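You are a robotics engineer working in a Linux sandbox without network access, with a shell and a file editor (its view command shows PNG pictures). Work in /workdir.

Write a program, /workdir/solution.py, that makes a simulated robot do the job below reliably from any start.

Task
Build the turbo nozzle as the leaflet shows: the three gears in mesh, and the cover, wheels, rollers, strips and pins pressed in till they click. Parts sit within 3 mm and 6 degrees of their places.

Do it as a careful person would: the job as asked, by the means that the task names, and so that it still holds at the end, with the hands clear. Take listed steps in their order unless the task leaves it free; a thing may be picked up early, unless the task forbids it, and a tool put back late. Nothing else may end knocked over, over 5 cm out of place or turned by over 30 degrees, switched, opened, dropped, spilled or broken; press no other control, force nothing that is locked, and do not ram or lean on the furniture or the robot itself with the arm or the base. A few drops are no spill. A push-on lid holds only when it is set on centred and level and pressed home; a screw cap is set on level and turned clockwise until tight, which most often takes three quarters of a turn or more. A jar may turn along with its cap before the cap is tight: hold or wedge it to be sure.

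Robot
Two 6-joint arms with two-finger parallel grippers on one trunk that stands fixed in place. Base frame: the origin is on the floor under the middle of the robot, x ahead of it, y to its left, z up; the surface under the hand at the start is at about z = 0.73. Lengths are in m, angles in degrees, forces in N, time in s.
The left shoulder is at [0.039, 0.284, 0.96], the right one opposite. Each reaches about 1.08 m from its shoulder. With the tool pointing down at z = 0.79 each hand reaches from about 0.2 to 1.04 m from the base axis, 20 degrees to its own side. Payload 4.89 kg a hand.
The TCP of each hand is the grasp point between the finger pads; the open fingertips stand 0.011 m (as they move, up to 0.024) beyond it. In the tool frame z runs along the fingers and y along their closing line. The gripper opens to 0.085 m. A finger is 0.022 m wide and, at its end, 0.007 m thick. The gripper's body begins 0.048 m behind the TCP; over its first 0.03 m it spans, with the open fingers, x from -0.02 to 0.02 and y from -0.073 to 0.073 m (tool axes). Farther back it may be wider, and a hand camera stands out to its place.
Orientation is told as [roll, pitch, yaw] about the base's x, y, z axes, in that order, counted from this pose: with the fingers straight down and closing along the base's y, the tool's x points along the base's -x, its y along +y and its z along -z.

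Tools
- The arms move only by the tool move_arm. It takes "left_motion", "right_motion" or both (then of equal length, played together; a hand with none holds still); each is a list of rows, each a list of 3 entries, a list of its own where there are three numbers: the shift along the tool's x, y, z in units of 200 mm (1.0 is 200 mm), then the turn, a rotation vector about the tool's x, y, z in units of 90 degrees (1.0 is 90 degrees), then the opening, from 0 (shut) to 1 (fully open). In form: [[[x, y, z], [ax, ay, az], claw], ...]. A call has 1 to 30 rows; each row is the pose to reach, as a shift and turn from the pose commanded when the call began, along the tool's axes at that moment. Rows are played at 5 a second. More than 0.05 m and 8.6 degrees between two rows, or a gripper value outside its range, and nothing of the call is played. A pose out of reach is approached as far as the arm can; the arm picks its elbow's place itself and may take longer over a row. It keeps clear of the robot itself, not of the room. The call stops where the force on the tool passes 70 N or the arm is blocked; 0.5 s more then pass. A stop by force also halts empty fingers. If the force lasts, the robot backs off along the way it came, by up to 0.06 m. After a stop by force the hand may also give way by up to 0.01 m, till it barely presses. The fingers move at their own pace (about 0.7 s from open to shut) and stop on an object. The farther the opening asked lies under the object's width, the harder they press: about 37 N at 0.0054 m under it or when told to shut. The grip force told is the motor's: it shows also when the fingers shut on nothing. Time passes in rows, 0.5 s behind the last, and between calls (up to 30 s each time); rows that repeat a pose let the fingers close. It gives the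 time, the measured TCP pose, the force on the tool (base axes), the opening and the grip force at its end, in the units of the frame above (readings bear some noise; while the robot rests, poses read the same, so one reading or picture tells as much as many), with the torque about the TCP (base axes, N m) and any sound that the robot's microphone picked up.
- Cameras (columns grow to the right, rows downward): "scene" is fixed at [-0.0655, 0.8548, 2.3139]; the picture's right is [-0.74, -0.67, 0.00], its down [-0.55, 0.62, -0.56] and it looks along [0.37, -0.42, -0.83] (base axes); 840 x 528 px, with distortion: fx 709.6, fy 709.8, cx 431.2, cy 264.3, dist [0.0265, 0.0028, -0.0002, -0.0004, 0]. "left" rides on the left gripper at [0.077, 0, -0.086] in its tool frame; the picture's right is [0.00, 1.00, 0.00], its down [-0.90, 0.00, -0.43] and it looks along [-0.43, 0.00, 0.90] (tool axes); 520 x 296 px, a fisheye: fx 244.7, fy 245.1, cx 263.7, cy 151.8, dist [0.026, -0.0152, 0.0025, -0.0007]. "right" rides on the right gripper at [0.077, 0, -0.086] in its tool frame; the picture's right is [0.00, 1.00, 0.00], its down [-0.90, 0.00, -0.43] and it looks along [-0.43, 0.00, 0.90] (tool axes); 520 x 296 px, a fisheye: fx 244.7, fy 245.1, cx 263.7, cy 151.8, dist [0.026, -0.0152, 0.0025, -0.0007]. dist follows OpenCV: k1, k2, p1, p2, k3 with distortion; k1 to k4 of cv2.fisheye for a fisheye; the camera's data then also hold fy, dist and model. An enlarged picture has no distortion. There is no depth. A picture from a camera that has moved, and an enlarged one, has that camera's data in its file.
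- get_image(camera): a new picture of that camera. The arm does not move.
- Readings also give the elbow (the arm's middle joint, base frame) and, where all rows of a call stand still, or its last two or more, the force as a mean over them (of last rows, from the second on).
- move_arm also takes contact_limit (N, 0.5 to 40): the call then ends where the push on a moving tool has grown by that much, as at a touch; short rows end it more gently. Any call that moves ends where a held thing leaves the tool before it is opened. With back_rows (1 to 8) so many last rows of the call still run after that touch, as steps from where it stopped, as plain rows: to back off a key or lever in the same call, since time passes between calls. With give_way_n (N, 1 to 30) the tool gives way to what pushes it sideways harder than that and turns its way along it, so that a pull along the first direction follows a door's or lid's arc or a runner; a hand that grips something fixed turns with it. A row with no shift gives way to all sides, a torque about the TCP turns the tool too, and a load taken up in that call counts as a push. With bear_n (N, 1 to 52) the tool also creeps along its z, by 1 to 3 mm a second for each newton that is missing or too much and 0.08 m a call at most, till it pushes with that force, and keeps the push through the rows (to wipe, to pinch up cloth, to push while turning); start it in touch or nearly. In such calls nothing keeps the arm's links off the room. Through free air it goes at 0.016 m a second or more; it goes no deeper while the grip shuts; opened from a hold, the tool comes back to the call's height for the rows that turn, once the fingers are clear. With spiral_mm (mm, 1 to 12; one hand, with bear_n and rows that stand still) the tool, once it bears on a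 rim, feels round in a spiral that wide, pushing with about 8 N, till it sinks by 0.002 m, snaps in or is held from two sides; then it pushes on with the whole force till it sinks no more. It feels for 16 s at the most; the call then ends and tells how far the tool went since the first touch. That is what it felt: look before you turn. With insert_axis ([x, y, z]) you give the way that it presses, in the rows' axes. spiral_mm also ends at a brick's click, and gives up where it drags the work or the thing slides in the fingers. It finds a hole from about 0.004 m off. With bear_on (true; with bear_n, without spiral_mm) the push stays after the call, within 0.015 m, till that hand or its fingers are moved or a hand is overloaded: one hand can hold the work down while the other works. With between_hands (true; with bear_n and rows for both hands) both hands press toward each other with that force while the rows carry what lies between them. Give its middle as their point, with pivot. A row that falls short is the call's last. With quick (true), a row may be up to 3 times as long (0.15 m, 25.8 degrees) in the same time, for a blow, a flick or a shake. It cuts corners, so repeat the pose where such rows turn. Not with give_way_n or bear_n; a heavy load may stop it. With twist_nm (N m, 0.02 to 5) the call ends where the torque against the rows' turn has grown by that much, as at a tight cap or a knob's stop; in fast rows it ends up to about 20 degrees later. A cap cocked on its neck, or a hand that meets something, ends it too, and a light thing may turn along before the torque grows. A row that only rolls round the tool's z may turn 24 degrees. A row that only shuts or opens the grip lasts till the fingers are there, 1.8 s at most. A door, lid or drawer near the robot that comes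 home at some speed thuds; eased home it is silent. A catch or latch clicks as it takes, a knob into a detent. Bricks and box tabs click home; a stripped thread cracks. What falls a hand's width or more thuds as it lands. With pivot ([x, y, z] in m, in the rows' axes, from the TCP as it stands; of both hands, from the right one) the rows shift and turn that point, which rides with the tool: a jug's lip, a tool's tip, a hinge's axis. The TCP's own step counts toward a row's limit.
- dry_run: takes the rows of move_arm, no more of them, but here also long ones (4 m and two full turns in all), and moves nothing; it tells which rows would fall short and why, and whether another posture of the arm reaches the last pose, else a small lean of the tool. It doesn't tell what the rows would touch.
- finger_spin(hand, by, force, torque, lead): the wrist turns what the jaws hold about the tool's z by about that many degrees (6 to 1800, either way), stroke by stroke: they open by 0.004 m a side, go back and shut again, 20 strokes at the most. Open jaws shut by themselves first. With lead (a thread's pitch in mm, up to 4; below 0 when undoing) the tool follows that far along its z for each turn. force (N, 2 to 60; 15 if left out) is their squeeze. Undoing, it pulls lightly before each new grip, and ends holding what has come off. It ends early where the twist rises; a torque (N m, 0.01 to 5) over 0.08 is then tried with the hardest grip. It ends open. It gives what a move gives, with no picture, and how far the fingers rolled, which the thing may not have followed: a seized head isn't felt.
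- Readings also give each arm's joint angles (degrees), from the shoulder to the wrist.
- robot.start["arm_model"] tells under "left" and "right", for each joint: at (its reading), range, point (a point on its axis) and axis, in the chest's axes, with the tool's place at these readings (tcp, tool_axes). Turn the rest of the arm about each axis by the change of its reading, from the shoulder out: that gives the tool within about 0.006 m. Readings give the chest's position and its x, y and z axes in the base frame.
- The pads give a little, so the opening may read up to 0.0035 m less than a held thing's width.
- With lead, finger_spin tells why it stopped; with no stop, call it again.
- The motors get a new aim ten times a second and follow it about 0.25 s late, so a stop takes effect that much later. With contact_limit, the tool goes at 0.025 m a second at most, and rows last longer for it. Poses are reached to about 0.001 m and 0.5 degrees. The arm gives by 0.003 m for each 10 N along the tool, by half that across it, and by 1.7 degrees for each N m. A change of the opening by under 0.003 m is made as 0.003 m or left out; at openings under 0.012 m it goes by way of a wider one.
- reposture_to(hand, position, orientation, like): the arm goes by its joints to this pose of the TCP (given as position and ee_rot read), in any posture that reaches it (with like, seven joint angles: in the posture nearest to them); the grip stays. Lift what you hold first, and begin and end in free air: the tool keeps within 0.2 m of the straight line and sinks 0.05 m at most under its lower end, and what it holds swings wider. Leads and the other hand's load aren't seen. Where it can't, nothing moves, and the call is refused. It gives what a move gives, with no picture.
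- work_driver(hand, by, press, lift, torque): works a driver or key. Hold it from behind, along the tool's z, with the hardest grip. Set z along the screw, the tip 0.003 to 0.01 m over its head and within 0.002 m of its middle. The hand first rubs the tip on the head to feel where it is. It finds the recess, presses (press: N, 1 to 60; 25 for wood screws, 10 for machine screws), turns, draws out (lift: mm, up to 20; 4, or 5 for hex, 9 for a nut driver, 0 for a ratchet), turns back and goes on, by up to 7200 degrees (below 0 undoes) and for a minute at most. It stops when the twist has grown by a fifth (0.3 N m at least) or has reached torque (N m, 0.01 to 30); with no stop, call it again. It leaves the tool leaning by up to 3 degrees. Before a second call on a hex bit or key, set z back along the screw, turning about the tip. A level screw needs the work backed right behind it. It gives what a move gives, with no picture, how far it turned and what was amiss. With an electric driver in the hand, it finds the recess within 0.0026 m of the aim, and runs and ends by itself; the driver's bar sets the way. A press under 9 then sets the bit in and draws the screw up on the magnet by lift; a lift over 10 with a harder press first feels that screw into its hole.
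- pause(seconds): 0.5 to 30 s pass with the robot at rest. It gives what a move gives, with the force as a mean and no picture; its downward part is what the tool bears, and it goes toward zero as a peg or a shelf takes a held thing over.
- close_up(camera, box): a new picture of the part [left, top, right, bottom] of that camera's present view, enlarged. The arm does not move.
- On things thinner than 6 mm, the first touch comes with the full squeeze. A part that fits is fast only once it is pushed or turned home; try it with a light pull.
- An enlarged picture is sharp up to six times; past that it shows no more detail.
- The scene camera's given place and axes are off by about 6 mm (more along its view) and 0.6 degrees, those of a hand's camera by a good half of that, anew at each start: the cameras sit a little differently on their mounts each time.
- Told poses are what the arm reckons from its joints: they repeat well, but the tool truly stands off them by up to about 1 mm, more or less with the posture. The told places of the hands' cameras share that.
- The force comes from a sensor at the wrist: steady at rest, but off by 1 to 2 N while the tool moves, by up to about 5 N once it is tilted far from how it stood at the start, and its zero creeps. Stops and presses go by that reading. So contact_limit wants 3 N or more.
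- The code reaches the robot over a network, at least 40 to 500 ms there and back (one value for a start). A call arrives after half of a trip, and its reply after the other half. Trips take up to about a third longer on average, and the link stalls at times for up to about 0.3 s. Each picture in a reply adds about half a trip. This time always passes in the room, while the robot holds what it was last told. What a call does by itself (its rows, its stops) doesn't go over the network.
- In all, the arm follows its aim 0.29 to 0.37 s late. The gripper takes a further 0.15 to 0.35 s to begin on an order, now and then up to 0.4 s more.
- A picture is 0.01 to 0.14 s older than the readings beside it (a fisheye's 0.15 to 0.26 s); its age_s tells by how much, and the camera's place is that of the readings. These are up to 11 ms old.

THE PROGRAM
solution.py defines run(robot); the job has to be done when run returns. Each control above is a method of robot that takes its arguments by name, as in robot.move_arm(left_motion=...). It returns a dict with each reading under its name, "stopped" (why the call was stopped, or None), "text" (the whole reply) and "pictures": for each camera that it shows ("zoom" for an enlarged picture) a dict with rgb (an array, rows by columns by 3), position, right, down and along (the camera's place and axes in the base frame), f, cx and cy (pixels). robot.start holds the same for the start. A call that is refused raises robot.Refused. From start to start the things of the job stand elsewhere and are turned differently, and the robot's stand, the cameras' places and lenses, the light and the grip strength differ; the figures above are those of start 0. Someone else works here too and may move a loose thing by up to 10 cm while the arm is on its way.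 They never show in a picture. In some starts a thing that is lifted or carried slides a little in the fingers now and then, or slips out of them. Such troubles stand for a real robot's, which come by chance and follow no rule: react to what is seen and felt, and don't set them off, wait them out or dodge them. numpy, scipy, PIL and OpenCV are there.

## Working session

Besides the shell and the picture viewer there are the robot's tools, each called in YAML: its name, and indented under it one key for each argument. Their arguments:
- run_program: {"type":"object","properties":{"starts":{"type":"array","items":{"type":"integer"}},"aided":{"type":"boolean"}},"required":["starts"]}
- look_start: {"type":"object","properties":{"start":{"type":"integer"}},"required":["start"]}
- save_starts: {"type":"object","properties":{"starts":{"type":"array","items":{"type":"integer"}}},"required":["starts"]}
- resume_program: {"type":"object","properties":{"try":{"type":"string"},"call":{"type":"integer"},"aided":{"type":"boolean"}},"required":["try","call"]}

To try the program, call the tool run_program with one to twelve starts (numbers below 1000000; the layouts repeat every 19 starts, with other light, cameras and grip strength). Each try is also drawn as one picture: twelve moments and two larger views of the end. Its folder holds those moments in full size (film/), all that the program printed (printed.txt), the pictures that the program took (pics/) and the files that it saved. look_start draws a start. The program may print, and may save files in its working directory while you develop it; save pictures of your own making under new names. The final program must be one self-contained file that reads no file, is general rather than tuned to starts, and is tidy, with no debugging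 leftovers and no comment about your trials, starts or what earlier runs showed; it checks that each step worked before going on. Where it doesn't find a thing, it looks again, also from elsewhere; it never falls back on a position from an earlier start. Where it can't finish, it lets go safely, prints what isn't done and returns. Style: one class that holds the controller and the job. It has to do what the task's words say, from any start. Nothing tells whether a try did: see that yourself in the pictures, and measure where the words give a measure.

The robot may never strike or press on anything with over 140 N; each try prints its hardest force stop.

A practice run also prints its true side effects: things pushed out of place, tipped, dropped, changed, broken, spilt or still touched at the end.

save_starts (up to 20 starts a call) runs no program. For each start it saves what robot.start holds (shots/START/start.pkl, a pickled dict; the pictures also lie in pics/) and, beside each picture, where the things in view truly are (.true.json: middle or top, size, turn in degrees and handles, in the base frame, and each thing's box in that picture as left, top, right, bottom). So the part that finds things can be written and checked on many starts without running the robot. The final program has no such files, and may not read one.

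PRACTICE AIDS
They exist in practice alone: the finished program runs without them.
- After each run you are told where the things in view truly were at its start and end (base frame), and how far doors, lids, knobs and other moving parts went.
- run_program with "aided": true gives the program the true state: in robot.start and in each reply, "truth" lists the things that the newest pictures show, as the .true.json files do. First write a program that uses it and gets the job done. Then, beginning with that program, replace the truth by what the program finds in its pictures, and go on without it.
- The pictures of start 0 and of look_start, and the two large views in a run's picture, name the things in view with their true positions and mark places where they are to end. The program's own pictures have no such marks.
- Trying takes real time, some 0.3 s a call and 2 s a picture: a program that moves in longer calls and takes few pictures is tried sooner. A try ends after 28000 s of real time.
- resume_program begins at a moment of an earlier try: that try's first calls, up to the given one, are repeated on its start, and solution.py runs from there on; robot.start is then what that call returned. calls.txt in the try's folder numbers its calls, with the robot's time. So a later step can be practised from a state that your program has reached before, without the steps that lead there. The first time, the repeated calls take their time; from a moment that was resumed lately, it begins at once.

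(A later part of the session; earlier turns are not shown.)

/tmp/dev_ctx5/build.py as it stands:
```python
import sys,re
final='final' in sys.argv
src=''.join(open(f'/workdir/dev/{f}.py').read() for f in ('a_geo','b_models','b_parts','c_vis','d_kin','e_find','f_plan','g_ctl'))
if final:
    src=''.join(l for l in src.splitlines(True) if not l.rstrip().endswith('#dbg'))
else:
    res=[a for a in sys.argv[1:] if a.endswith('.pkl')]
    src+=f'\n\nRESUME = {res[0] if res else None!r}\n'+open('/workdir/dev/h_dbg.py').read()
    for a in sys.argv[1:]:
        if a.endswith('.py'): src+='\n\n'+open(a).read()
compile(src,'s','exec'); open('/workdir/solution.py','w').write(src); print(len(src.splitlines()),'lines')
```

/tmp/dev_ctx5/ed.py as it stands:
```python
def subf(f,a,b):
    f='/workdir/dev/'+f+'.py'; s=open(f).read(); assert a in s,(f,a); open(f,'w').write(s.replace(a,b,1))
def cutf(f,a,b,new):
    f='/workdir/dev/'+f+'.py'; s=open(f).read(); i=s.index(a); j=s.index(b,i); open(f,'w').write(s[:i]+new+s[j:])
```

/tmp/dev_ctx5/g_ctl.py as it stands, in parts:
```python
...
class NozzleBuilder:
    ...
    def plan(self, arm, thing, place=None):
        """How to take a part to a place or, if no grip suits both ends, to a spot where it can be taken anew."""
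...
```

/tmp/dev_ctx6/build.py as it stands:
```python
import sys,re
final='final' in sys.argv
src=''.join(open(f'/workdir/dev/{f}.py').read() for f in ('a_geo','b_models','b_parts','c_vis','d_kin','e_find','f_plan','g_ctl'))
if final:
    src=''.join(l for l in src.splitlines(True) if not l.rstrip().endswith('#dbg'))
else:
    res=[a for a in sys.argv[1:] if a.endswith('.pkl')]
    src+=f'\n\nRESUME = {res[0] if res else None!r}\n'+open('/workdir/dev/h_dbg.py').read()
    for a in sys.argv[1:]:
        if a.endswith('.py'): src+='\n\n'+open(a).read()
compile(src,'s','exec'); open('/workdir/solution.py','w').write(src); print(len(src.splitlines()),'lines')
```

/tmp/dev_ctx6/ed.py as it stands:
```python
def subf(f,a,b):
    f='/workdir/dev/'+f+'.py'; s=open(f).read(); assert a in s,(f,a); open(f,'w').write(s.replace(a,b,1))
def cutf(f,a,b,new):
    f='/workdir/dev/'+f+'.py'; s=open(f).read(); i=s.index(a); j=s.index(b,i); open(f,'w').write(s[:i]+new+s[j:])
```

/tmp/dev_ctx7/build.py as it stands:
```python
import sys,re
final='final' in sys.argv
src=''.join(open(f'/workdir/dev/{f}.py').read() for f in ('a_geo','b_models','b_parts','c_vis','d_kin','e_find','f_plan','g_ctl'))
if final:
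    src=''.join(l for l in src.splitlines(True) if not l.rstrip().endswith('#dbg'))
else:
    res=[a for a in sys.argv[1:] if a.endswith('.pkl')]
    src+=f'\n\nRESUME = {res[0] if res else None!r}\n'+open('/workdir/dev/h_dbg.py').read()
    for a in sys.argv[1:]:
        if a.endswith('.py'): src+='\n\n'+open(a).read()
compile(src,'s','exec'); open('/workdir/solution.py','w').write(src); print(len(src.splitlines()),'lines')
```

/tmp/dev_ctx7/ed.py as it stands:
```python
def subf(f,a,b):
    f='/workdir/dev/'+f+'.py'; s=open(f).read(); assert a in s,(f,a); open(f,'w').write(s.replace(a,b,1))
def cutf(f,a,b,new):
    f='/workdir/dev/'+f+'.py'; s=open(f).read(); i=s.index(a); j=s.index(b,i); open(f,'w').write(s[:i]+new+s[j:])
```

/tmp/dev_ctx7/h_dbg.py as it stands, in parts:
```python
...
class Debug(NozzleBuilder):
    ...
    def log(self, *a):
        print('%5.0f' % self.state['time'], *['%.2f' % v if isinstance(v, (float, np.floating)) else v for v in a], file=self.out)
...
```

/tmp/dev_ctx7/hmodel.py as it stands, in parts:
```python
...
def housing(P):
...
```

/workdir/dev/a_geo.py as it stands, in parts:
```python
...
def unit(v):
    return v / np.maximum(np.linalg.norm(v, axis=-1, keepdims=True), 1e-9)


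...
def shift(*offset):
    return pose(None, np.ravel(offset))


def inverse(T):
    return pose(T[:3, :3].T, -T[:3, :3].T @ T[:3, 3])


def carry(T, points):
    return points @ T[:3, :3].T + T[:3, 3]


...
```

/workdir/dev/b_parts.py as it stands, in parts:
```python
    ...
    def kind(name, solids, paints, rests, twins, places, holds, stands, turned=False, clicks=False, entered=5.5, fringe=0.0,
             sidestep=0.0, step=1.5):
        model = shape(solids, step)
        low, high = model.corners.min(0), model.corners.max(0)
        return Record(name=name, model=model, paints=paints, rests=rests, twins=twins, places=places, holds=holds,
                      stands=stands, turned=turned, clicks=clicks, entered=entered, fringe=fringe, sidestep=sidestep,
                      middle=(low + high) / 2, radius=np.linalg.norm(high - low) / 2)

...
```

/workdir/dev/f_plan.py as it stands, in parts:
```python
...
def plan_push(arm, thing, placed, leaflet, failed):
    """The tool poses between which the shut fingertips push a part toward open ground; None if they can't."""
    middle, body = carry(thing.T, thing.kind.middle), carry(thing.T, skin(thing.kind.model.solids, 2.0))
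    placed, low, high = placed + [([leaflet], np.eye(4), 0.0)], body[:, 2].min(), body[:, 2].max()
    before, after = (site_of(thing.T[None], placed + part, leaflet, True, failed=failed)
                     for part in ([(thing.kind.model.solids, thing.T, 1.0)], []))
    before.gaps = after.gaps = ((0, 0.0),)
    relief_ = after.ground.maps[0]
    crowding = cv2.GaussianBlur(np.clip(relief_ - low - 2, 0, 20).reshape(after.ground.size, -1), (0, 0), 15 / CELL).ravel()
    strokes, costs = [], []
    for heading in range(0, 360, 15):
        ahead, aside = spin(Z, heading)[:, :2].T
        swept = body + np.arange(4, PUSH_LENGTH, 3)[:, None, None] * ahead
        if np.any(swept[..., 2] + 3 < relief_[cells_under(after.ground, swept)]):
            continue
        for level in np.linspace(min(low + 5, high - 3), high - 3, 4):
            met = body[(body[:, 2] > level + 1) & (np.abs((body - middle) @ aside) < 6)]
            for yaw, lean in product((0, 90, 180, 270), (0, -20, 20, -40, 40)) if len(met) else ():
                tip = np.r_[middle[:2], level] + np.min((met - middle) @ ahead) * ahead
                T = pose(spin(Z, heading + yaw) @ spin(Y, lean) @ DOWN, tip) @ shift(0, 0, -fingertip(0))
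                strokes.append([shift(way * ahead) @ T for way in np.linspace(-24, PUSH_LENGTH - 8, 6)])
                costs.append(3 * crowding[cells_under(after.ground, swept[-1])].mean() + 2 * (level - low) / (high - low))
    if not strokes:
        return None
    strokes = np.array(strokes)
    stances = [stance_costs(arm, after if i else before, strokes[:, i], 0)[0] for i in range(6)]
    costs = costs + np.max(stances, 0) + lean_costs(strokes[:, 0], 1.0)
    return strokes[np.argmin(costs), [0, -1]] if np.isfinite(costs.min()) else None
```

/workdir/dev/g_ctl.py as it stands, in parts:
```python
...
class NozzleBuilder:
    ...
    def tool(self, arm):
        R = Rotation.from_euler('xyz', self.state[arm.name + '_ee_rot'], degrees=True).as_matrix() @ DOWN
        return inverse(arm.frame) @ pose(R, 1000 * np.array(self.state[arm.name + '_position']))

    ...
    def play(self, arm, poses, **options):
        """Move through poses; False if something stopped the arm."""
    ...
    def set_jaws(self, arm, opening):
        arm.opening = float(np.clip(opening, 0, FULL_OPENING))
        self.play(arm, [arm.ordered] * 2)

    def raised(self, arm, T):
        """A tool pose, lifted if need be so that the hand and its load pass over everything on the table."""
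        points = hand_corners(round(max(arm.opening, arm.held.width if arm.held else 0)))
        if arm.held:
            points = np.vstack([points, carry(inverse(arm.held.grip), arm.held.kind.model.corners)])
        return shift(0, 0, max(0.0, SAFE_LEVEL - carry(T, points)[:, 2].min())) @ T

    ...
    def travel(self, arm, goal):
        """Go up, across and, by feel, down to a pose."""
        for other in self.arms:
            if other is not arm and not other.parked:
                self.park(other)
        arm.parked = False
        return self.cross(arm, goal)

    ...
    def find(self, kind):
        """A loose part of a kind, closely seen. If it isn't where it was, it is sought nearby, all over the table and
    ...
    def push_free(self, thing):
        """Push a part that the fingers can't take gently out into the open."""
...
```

```bash
cd /workdir; cat dev/e_find.py; cat dev/st.py; for s in 147 156; do python3 -c "
import pickle;d=pickle.load(open('shots/$s/start.pkl','rb'));print(d['left_position'],d['right_position'])"; done
```

```text
# ---------------------------------------------------------------- finding parts by their paint
# A paint is a range of log(red / green) and log(blue / green), both counted from the board's grey,
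# and a range of log brightness counted from the bare surface nearby.

PAINTS = {'red': ((0.62, 9), (-0.35, 0.3), (-9, 9)), 'orange': ((0.42, 0.8), (-9, -0.38), (-9, 9)),
          'yellow': ((0.0, 0.36), (-9, -0.7), (-9, 9)), 'blue': ((-9, -0.32), (0.38, 9), (-9, 9)),
          'glass': ((-0.45, -0.16), (0.05, 0.34), (-0.6, 9)), 'black': ((-0.11, 0.06), (-0.02, 0.17), (-9, -0.62)),
          'grey': ((-0.11, -0.01), (0.05, 0.16), (-0.62, 9)), 'pale': ((-0.08, 0.07), (-0.09, 0.07), (-0.3, 9))}
WOOD = np.array([0.17, -0.29, -0.15])
GLARE = np.log([205, 245])  # over this range of brightness, colours fade toward white
SHRINK = 2
SURE, LIKELY = 0.95, 0.62


def tints(view):
    """Log red / green, log blue / green and log green of a picture, at reduced size."""
    small = cv2.resize(view.rgb.astype(np.float32), None, fx=1 / SHRINK, fy=1 / SHRINK, interpolation=cv2.INTER_AREA)
    red, green, blue = cv2.split(np.log(cv2.GaussianBlur(small, (0, 0), 0.8) + 1))
    return np.dstack([red - green, blue - green, green])


def small_pixels(view):
    rows, columns = np.indices(np.array(view.rgb.shape[:2]) // SHRINK)
    return (np.dstack([columns, rows]) + 0.5) * SHRINK - 0.5


def on_board(points, margin=0.0):
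    return (points[..., 0] > BOARD_X[0] - margin) & (points[..., 0] < BOARD_X[1] + margin) & \
        (np.abs(points[..., 1]) < BOARD_Y[1] + margin)


def in_housing(point, margin=0.0):
    return -55 - margin < point[0] < 97 + margin and abs(point[1]) < 139 + margin


def level_at(points):
    return np.where(on_board(points), BOARD_LEVEL, TABLE_LEVEL)


def pixels_per_mm(view, point):
    return view.f / max((point - view.camera[:3, 3]) @ view.camera[:3, 2], 1.0)


def stencil(view, solids, T, corner=(0, 0), cell=SHRINK, size=None):
    """The area that placed solids cover in the view, on a grid of cells that starts at a corner."""
    mask = np.zeros(np.array(view.rgb.shape[:2]) // SHRINK if size is None else size[::-1], np.uint8)
    for solid in solids:
        pixels = np.clip((project(view, carry(T, solid.corners)) - corner + 0.5) / cell - 0.5, -4000, 4000)
        cv2.fillConvexPoly(mask, cv2.convexHull(np.rint(pixels * 8).astype(np.int32)), 1, cv2.LINE_8, 3)
    return mask


def grown(mask, cells):
    return cv2.dilate(mask.astype(np.uint8), cv2.getStructuringElement(cv2.MORPH_ELLIPSE, (2 * int(cells) + 1,) * 2))


def backdrop(light, bare, size):
    """The brightness of a bare surface around each pixel, leaving out what stands out from it."""
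    small = [cv2.resize(a.astype(np.float32), None, fx=0.25, fy=0.25, interpolation=cv2.INTER_NEAREST) for a in (light, bare)]
    level = usual = np.median(light[bare]) if bare.mean() > 0.01 else np.percentile(light, 80)
    for spread in (0.3, 0.12, 0.08):
        weight = small[1] / (1 + ((small[0] - level) / spread) ** 4)
        total, count = (cv2.GaussianBlur(a, (0, 0), size / 4) for a in (weight * small[0], weight))
        level = (total + 0.003 * usual) / (count + 0.003)
    return cv2.resize(level, light.shape[::-1])


def outlined(light, area, reach):
    """The parts of an evenly coloured area that lie between sharp edges: a white thing may be no brighter than the board."""
    slope = np.hypot(*(cv2.Sobel(light, cv2.CV_32F, *d, scale=0.125) for d in ((1, 0), (0, 1))))
    inner = grown(~area, 2) == 0
    sharp = inner & (slope > max(0.025, 4 * np.median(slope[inner]) if inner.any() else 0))
    return area & (grown(grown(sharp, reach) == 0, reach) == 0)


def black_on_housing(view, tray):
    """In an area that shows the housing, a black part is about as dark but less blue. So is the floor beside the
    orange brush, but that lies in deep shade."""
    tint = cv2.GaussianBlur(tints(view), (0, 0), 1)
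    blueness = tint[..., 1] - tint[..., 0]
    red, blue, light = cv2.split(tint - np.median(tint[tray & (blueness >= np.median(blueness[tray]))], 0))
    return (red - blue > 0.095) & (red < 0.15) & (blue > -0.18) & (light > -0.27) & (light < 0.55)


def paint_view(view, grey, blocked):
    """Add to a view a mask for each paint; blocked marks the pixels that show known things."""
    hue, light = np.split(tints(view) - np.r_[grey, 0], [2], -1)
    fade = -grey * np.clip((light - GLARE[0]) / (GLARE[1] - GLARE[0]), 0, 1)
    hues = [hue - np.clip(hue, np.minimum(fade, 0), np.maximum(fade, 0)), hue]
    light, pixels = light[..., 0].astype(np.float32), small_pixels(view)
    scale = pixels_per_mm(view, on_level(view, np.array(view.rgb.shape[1::-1]) / 2, 0)) / SHRINK
    over_board = on_board(on_level(view, pixels, BOARD_LEVEL), 1.5)
    over_table = ~over_board & ~on_board(on_level(view, pixels, TABLE_LEVEL), 1.5)
    board = (np.abs(hues[0]).max(-1) < 0.06) & over_board & ~blocked
    wood = (np.abs(hue - WOOD[:2]).max(-1) < 0.1) & over_table & ~blocked
    level = light - np.where(over_board, backdrop(light, board, 16 * scale), backdrop(light, wood, 16 * scale) - WOOD[2])
    view.paints = {name: np.any([cv2.inRange(np.dstack([hue, level]), *np.array(ranges, float).T) for hue in hues], 0)
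                   for name, ranges in PAINTS.items()}
    plain = over_table & (np.abs(hues[0] + (0, 0.02)).max(-1) < 0.1)
    view.paints['pale'] &= over_board
    view.paints['white'] = (view.paints['pale'] & (level > 0.1)) | (plain & (level > -0.55))
    view.paints['whitish'] = view.paints['white'] | outlined(light, view.paints['pale'] & ~blocked, 6 * scale)
    view.paints['black'] |= plain & (level < -0.3)
    tray = (grown(stencil(view, TRAY.solids, np.eye(4)), 1) > 0) & ~blocked
    if tray.mean() > 0.02:
        view.paints['black'][tray], view.paints['grey'][tray] = black_on_housing(view, tray)[tray], False
    view.blocked, view.scale = blocked, scale
    return view


def by_outline(view, kind):
    """A white part may hardly stand out from the board; where it is sought above all, its outline has to do."""
    return kind is not None and view.sought is kind and kind.paints == ['white']


def paint_of(view, kind):
    return np.any([view.paints[name] for name in kind.paints], 0) & ~view.blocked


def paint_scores(view, kind, T, shifts):
    """For each shift in the picture: the painted share of the part's area less that of a band around it."""
    cell = max(1.0, kind.radius ** 0.5 / 2.6 * pixels_per_mm(view, T[:3, 3]))
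    pixels = project(view, carry(T, kind.model.corners))
    corner = pixels.min(0) - 3 * cell
    size = np.minimum((pixels.max(0) - corner) / cell + 4, 200).astype(int)
    inside = stencil(view, kind.model.solids, T, corner, cell, size)
    if kind.name not in view.maps:
        seen = np.pad(np.dstack([paint_of(view, kind), ~view.blocked]).astype(np.float32), ((1, 1), (1, 1), (0, 0)))
        view.maps[kind.name] = seen
    seen, shares = view.maps[kind.name], []
    for mask in (inside, grown(inside, 2) - inside):
        spots = (np.argwhere(mask)[:, ::-1] + 0.5) * cell + corner - 0.5
        spots = spots[::1 + len(spots) // 150]
        columns, rows = (np.clip(((spots[:, i] + shifts[:, i:i + 1] + 0.5) // SHRINK).astype(int) + 1, 0,
                                 seen.shape[1 - i] - 1) for i in (0, 1))
        painted, counted = seen.reshape(-1, 2)[rows * seen.shape[1] + columns].sum(1).T
        shares.append(painted / np.maximum(counted, 0.6 * len(spots) + 1e-6))
    return shares[0] - shares[1]


def resting_pose(kind, R, spot):
    """The part, turned by R, standing on the surface under a spot."""
    T = pose(R, spot - R @ kind.middle)
    corners = carry(T, kind.model.corners)
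    return shift(0, 0, np.max(level_at(corners) - corners[:, 2])) @ T


def guesses(view, kind, pixel, reach, rotations, count):
    """The best few poses for a part that shows within reach (mm) of a pixel."""
    found = []
    for R in rotations:
        T = resting_pose(kind, R, on_level(view, pixel, 5.0))
        lift = shift(0, 0, 16 if in_housing(on_level(view, pixel, 25.0)) else 0)
        T = lift @ resting_pose(kind, R, on_level(view, pixel, carry(lift @ T, kind.middle)[2]))
        scale = pixels_per_mm(view, T[:3, 3])
        step = max(1.0, kind.radius ** 0.5 / 3 * scale)
        shifts = square_of_shifts(reach * scale, max(2 * step, reach * scale / 6))
        best = shifts[np.argmax(paint_scores(view, kind, T, shifts))]
        shifts = best + square_of_shifts(max(3 * step, reach * scale / 6), step)
        scores = (0.25 if by_outline(view, kind) else 0.6) * paint_scores(view, kind, T, shifts)
        points, tangents = visible_lines(kind.model, T, view)
        if len(points) > 8:
            every = 1 + len(points) // 120
            pixels, normals = drawn_lines(view, T, points[::every], tangents[::every])
            scores += slide_scores(view, pixels, normals, shifts, max(2.0, min(1.5 * step, 8.0))) / len(pixels)
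        middle = carry(T, kind.middle)
        moved = on_level(view, project(view, middle) + shifts[np.argmax(scores)], middle[2])
        found.append((scores.max(), shift(moved - middle) @ T))
    chosen = []
    for _, T in sorted(found, key=lambda item: -item[0]):
        if len(chosen) < count and all(apart(kind, T, other)[1] > 22 for other in chosen):
            chosen.append(T)
    return chosen


def apart(kind, A, B):
    """The distance and the least angle between two poses of a part."""
    turns = [A[:3, :3] @ twin for twin in kind.twins]
    if kind.turned:
        angle = min(angle_between(R[:, 1], B[:3, 1]) for R in turns)
    else:
        angle = min(np.degrees(np.arccos(np.clip((np.sum(R * B[:3, :3]) - 1) / 2, -1, 1))) for R in turns)
    return np.linalg.norm(A[:3, 3] - B[:3, 3]), angle


@lru_cache(maxsize=None)
def resting_rotations(name):
    kind = KINDS[name]
    rotations = []
    for rest in kind.rests:
        for yaw in np.arange(0, 360, 6 if kind.radius > 80 else 10 if kind.radius > 35 else 15):
            T = pose(spin(Z, yaw) @ rest)
            if all(apart(kind, T, other)[1] > 5.5 for other in rotations):
                rotations.append(T)
    return [T[:3, :3] for T in rotations]


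def deepened(kind, T, views):
    """The pose moved along the first view's line of sight to where the last view agrees best."""
    points, tangents = visible_lines(kind.model, T, views[-1])
    if len(views) < 2 or len(points) < 8:
        return T
    ray = unit(T[:3, 3] - views[0].camera[:3, 3])
    steps = np.arange(-24, 16.6, 1.5)
    shifts = project(views[-1], T[:3, 3] + steps[:, None] * ray) - project(views[-1], T[:3, 3])
    shifts = np.rint(shifts).astype(int)
    pixels, normals = drawn_lines(views[-1], T, points, tangents)
    scores = slide_scores(views[-1], pixels, normals, shifts, 5.0) / len(points)
    scores += 0.6 * paint_scores(views[-1], kind, T, shifts) - 0.003 * np.abs(steps)
    return shift(steps[np.argmax(scores)] * ray) @ T


def rated(kind, fit, views):
    """A finding with a score that tells how well its edges and its paint show."""
    still = np.zeros((1, 2), int)
    shown = np.mean([in_picture(view, project(view, carry(fit.T, kind.model.corners))).mean() for view in views])
    paint = np.mean([paint_scores(view, kind, fit.T, still)[0] for view in views])
    if by_outline(views[0], kind):
        area = stencil(views[0], kind.model.solids, fit.T) > 0
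        pale = views[0].paints['pale'][area].sum() / (area.sum() + 1)
        paint = max(paint, 0.45 * min(pale / 0.8, 1) ** 2)
    corners = carry(fit.T, kind.model.corners)
    gap = np.min(corners[:, 2] - np.where(on_board(corners, -2), BOARD_LEVEL, TABLE_LEVEL))
    score = fit.share * (0.7 + 0.3 * shown) + 0.5 * paint - max(0.45 - paint, 0) - 0.04 * max(-gap - 2, 0)
    return Record(kind=kind, T=fit.T, score=score, share=fit.share, paint=paint, gap=gap, close=len(views) > 1)


def fitted(kind, T, views):
    coarse = kind.radius ** 0.5 / 1.6
    slack = (8, 8, 8, 20, 20, 20) if len(views) > 1 else (8, 8, 1.5, 6, 6, 20)
    return rated(kind, refine(kind.model, T, views, (coarse, 0.65 * coarse, 1.2, 0.7), slack), views)


def best_of(findings):
    return max(findings, key=lambda thing: thing.score)


def identify(kind, views, pixel, reach):
    """The best pose for a part of a kind near a pixel of the first view."""
    starts = guesses(views[0], kind, pixel, reach, resting_rotations(kind.name), 5 if len(views) > 1 else 2)
    if len(views) == 1:
        return best_of(fitted(kind, T, views) for T in starts)
    best = best_of(fitted(kind, T, views) for T in starts[:2] + [deepened(kind, T, views) for T in starts])
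    lean = min(15.0, 500 / kind.radius)
    starts = [nudged(best.T, np.r_[0, 0, 0, lean * axis]) for axis in (X, -X, Y, -Y, 0 * Z)]
    starts += [best.T @ shift(0, slip, 0) for slip in (-8, -4, 4, 8) if kind.radius > 35]
    return best_of([best] + [fitted(kind, T, views) for T in starts])


def blobs(view, kind, free):
    """The pixels around which the kind's main paint gathers, the densest first."""
    size = kind.radius / 2.5
    paint = view.paints['whitish' if by_outline(view, kind) else kind.paints[0]]
    density = cv2.GaussianBlur((paint & free).astype(np.float32), (0, 0), size * view.scale, borderType=cv2.BORDER_CONSTANT)
    span = 2 * int(size * view.scale) + 1
    peaks = np.argwhere((density >= cv2.dilate(density, np.ones((span, span)))) & (density > 1.3 / size))
    peaks = sorted(peaks, key=lambda peak: -density[tuple(peak)])[:9 if view.sought is kind else 5]
    return [(peak[::-1] + 0.5) * SHRINK - 0.5 for peak in peaks]


def footprint(thing):
    return cv2.convexHull(carry(thing.T, thing.kind.model.corners)[:, :2].astype(np.float32))


def gap_between(first, second):
    """How far two findings lie apart, as seen from above."""
    outlines = [footprint(first), footprint(second)]
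    return min(-cv2.pointPolygonTest(outline, corner.tolist(), True)
               for outline, other in (outlines, outlines[::-1]) for corner in other[:, 0])


def overlap(first, second):
    """Whether two findings claim the same room, as seen from above."""
    outlines = [footprint(first), footprint(second)]
    shared = cv2.intersectConvexConvex(*outlines)[0]
    return shared > 0.45 * min(cv2.contourArea(outline) for outline in outlines)


def search(view, kinds):
    """All parts of some kinds that show in a view."""
    found, free = [], ~view.blocked
    for kind in sorted(kinds, key=lambda kind: (kind.paints[0] in ('black', 'white'), -kind.radius)):
        for pixel in blobs(view, kind, free):
            thing = identify(kind, [view], pixel, 6 + kind.radius / 4)
            if thing.score > LIKELY and thing.paint > 0.25:
                found.append(thing)
            if thing.score > SURE:
                free = free & (grown(stencil(view, kind.model.solids, thing.T), 2) == 0)
    return found


def wall_shown(views, T):
    """How clearly the lower edge of the cover's long wall shows in those views that face it; middling if none does."""
    points, signs = along(1, np.arange(-42.0, 42, 1.5), 26, -16.4), []
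    for view in views:
        eye = carry(inverse(T), view.camera[:3, 3])
        if eye[0] > 0.23 * eye[2]:
            offsets, clear = edge_offsets(view, *drawn_lines(view, T, points, Y), max(1.5 * pixels_per_mm(view, T[:3, 3]), 2))
            signs.append(np.mean(clear * np.exp(-0.5 * ((offsets - np.median(offsets)) / 1.5) ** 2)))
    return max(signs, default=0.3)


def leaflet_end(view, grey, side):
    """How far the leaflet reaches to one side, or None if its end doesn't show."""
    ys = side * np.arange(100.0, 330, 3)
    points = np.stack([along(1, ys, LEAFLET_FOOT + LEAFLET_SLOPE * h, TABLE_LEVEL + h) for h in (12, 30, 50, 70)])
    pixels = project(view, points)
    tint = cv2.remap(tints(view), ((pixels + 0.5) / SHRINK - 0.5).astype(np.float32), None, cv2.INTER_LINEAR)
    votes = np.where(tint[..., 1] - grey[1] > 0.6 * WOOD[1], 1, -1) * in_picture(view, pixels)
    tally = np.cumsum(votes.sum(0))
    end = np.argmax(tally)
    return ys[end] if min(tally[end], tally[end] - tally[-1]) > 10 else None


def dark_tray(view, blocked, height):
    """Rough poses for the housing: the largest dark patch in a view from above."""
    light = tints(view)[..., 2]
    dark = (light < np.percentile(light[~blocked], 70) - 0.6) & ~blocked
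    dark = cv2.morphologyEx(dark.astype(np.uint8), cv2.MORPH_CLOSE, np.ones((5, 5)))
    dark = cv2.morphologyEx(dark, cv2.MORPH_OPEN, np.ones((21, 21)))
    count, labels, stats, _ = cv2.connectedComponentsWithStats(dark)
    if count < 2:
        return []
    spots = on_level(view, small_pixels(view)[labels == 1 + np.argmax(stats[1:, 4])], height + 10)[:, :2]
    middle, (length, width), yaw = cv2.minAreaRect(spots.astype(np.float32))
    yaw = (yaw + 90 * (length > width) + 90) % 180 - 90
    return [pose(spin(Z, yaw + off), (*middle, height)) @ shift(-21, 0, 0) for off in (0, -4, 4, -8, 8)]
import sys,re,glob,collections
import numpy as np
runs=sorted(sum((glob.glob(f'/workdir/runs/{p}*') for p in sys.argv[1].split(',')),[]))
ins=collections.defaultdict(list); ev=collections.defaultdict(list); hand=collections.defaultdict(list); seat=collections.defaultdict(list)
for r in runs:
    step=None; row=collections.OrderedDict()
    for l in open(r+'/log.txt'):
        m=re.search(r'=== step (\d+) (.*?) call',l)
        if m: step=int(m.group(1)); kind=m.group(2); row[step]=''; continue
        if step is None: continue
        m=re.search(r'inspect (.*) -> (.*?) \[.*\] (\S+) (\S+) (\S+) (\S+) pic',l)
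        if m:
            ins[m.group(2)].append(float(m.group(3)))
            if float(m.group(3))<0.62: row[step]+='?'
        m=re.search(r'in hand \[.*\] (\S+)',l)
        if m: hand[kind].append(float(m.group(1)))
        m=re.search(r'seated \[.*\] (\S+) \d+ off (\S+)',l)
        if m: seat[kind].append('%s/%s'%(m.group(1)[1:],m.group(2)[:3]))
        for key,c in (('VIA','v'),('final','F'),('leaned','l'),('felt','s'),('lifted','^'),('LOST','L'),('LAY','A'),('left the tool','D'),(' scan ','.'),('NONE','N'),('NOT CLEAR','C'),('REFUSED','R'),('short','h'),('slip?','~'),('push 32','2'),('push 40','4'),('blocked','B')):
            if key in l: row[step]+=c
        m=re.search(r'before grip \[.*\] (\S+)',l)
        if m and float(m.group(1))<0.48: row[step]+='m'
    print(r.split('start')[-1],' '.join('%d:%s'%(k,re.sub(r'\.{4,}','…',v)[:40]) for k,v in row.items() if v not in ('F','vF','')))
if len(sys.argv)>2:
    for k,v in ins.items(): print('inspect',k,np.round(np.percentile([x for x in v if x>0.62] or [0],(0,10,50)),2),'hand',np.round(np.percentile(hand[k] or [0],(0,10,50)),2),'seat',' '.join(sorted(seat[k])[:9]))
[0.5389, 0.1544, 1.0063] [0.5761, -0.2304, 0.9957]
[0.5397, 0.1503, 1.0793] [0.5806, -0.4226, 1.0472]
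```

```bash
cd /workdir; cp -r dev /tmp/dev_ctx8; exec 2>&1
python3 - <<'E'
exec(open('/workdir/dev/ed.py').read())
subf('f_plan','relief_ = after.ground.maps[0]','heights = after.ground.maps[0]')
subf('f_plan','np.clip(relief_ - low','np.clip(heights - low')
subf('f_plan','< relief_[cells','< heights[cells')
E
cat > dev/x5.py <<'E'


class Tester(Debug):
    """Practice only: pushes parts or lets them fall over the housing."""
    def mode(self):
        if not hasattr(self, 'what'):
            lp = self.robot.start['left_position']
            seed = int(1e4 * lp[0] + 7e4 * self.robot.start['right_position'][1]) % 100000
            self.rng, self.dropped, self.what = np.random.default_rng(seed), set(), ('none', ())
            if not any(abs(lp[0] - a) + abs(lp[1] - b) < 0.0005 for a, b in PLAIN):
                for i, what in enumerate(MODES):
                    try: os.mkdir('/workdir/dev/claim/%d' % i); self.what = what; break
                    except OSError: pass
            self.log('MODE', self.what)
        return self.what

    def build_in(self, kind, place):
        what, steps = self.mode()
        if what == 'push' and len(self.built) in steps:
            thing = self.find(kind)
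            if thing: self.push_free(thing)
        return super().build_in(kind, place)

    def insert(self, arm, plan):
        what, steps = self.mode()
        k = len(self.built)
        if what != 'drop' or k not in steps or k in self.dropped:
            return super().insert(arm, plan)
        self.dropped.add(k)
        back = unit(np.r_[arm.held.taken[:2, 3] - plan.put.tool[:2, 3], 0])
        goal = self.raised(arm, shift(back * self.rng.uniform(0, 45)) @ plan.put.tool)
        held = arm.held
        self.travel(arm, goal)
        self.set_jaws(arm, min(held.width + 25, 85)); self.play(arm, [arm.ordered] * 5)
        self.log('DROPPED', held.kind.name, carry(self.tool(arm) @ inverse(held.grip), held.kind.middle))
        return False


PLAIN = [(0.5389, 0.1544), (0.5397, 0.1503)]
MODES = [('push', (0, 1, 2, 6, 7, 8, 9, 10, 11, 13, 14))] * 3 + [('drop', (8, 9))] * 3 + [('drop', (6, 7, 13)), ('drop', (0, 1, 2)), ('drop', (10, 11)), ('drop', (6, 7, 14))]


def run(robot):
    cv2.setNumThreads(1)
    Tester(robot).run()
E
rmdir dev/claim/*; python3 dev/build.py dev/x5.py
```

```text
2077 lines
```

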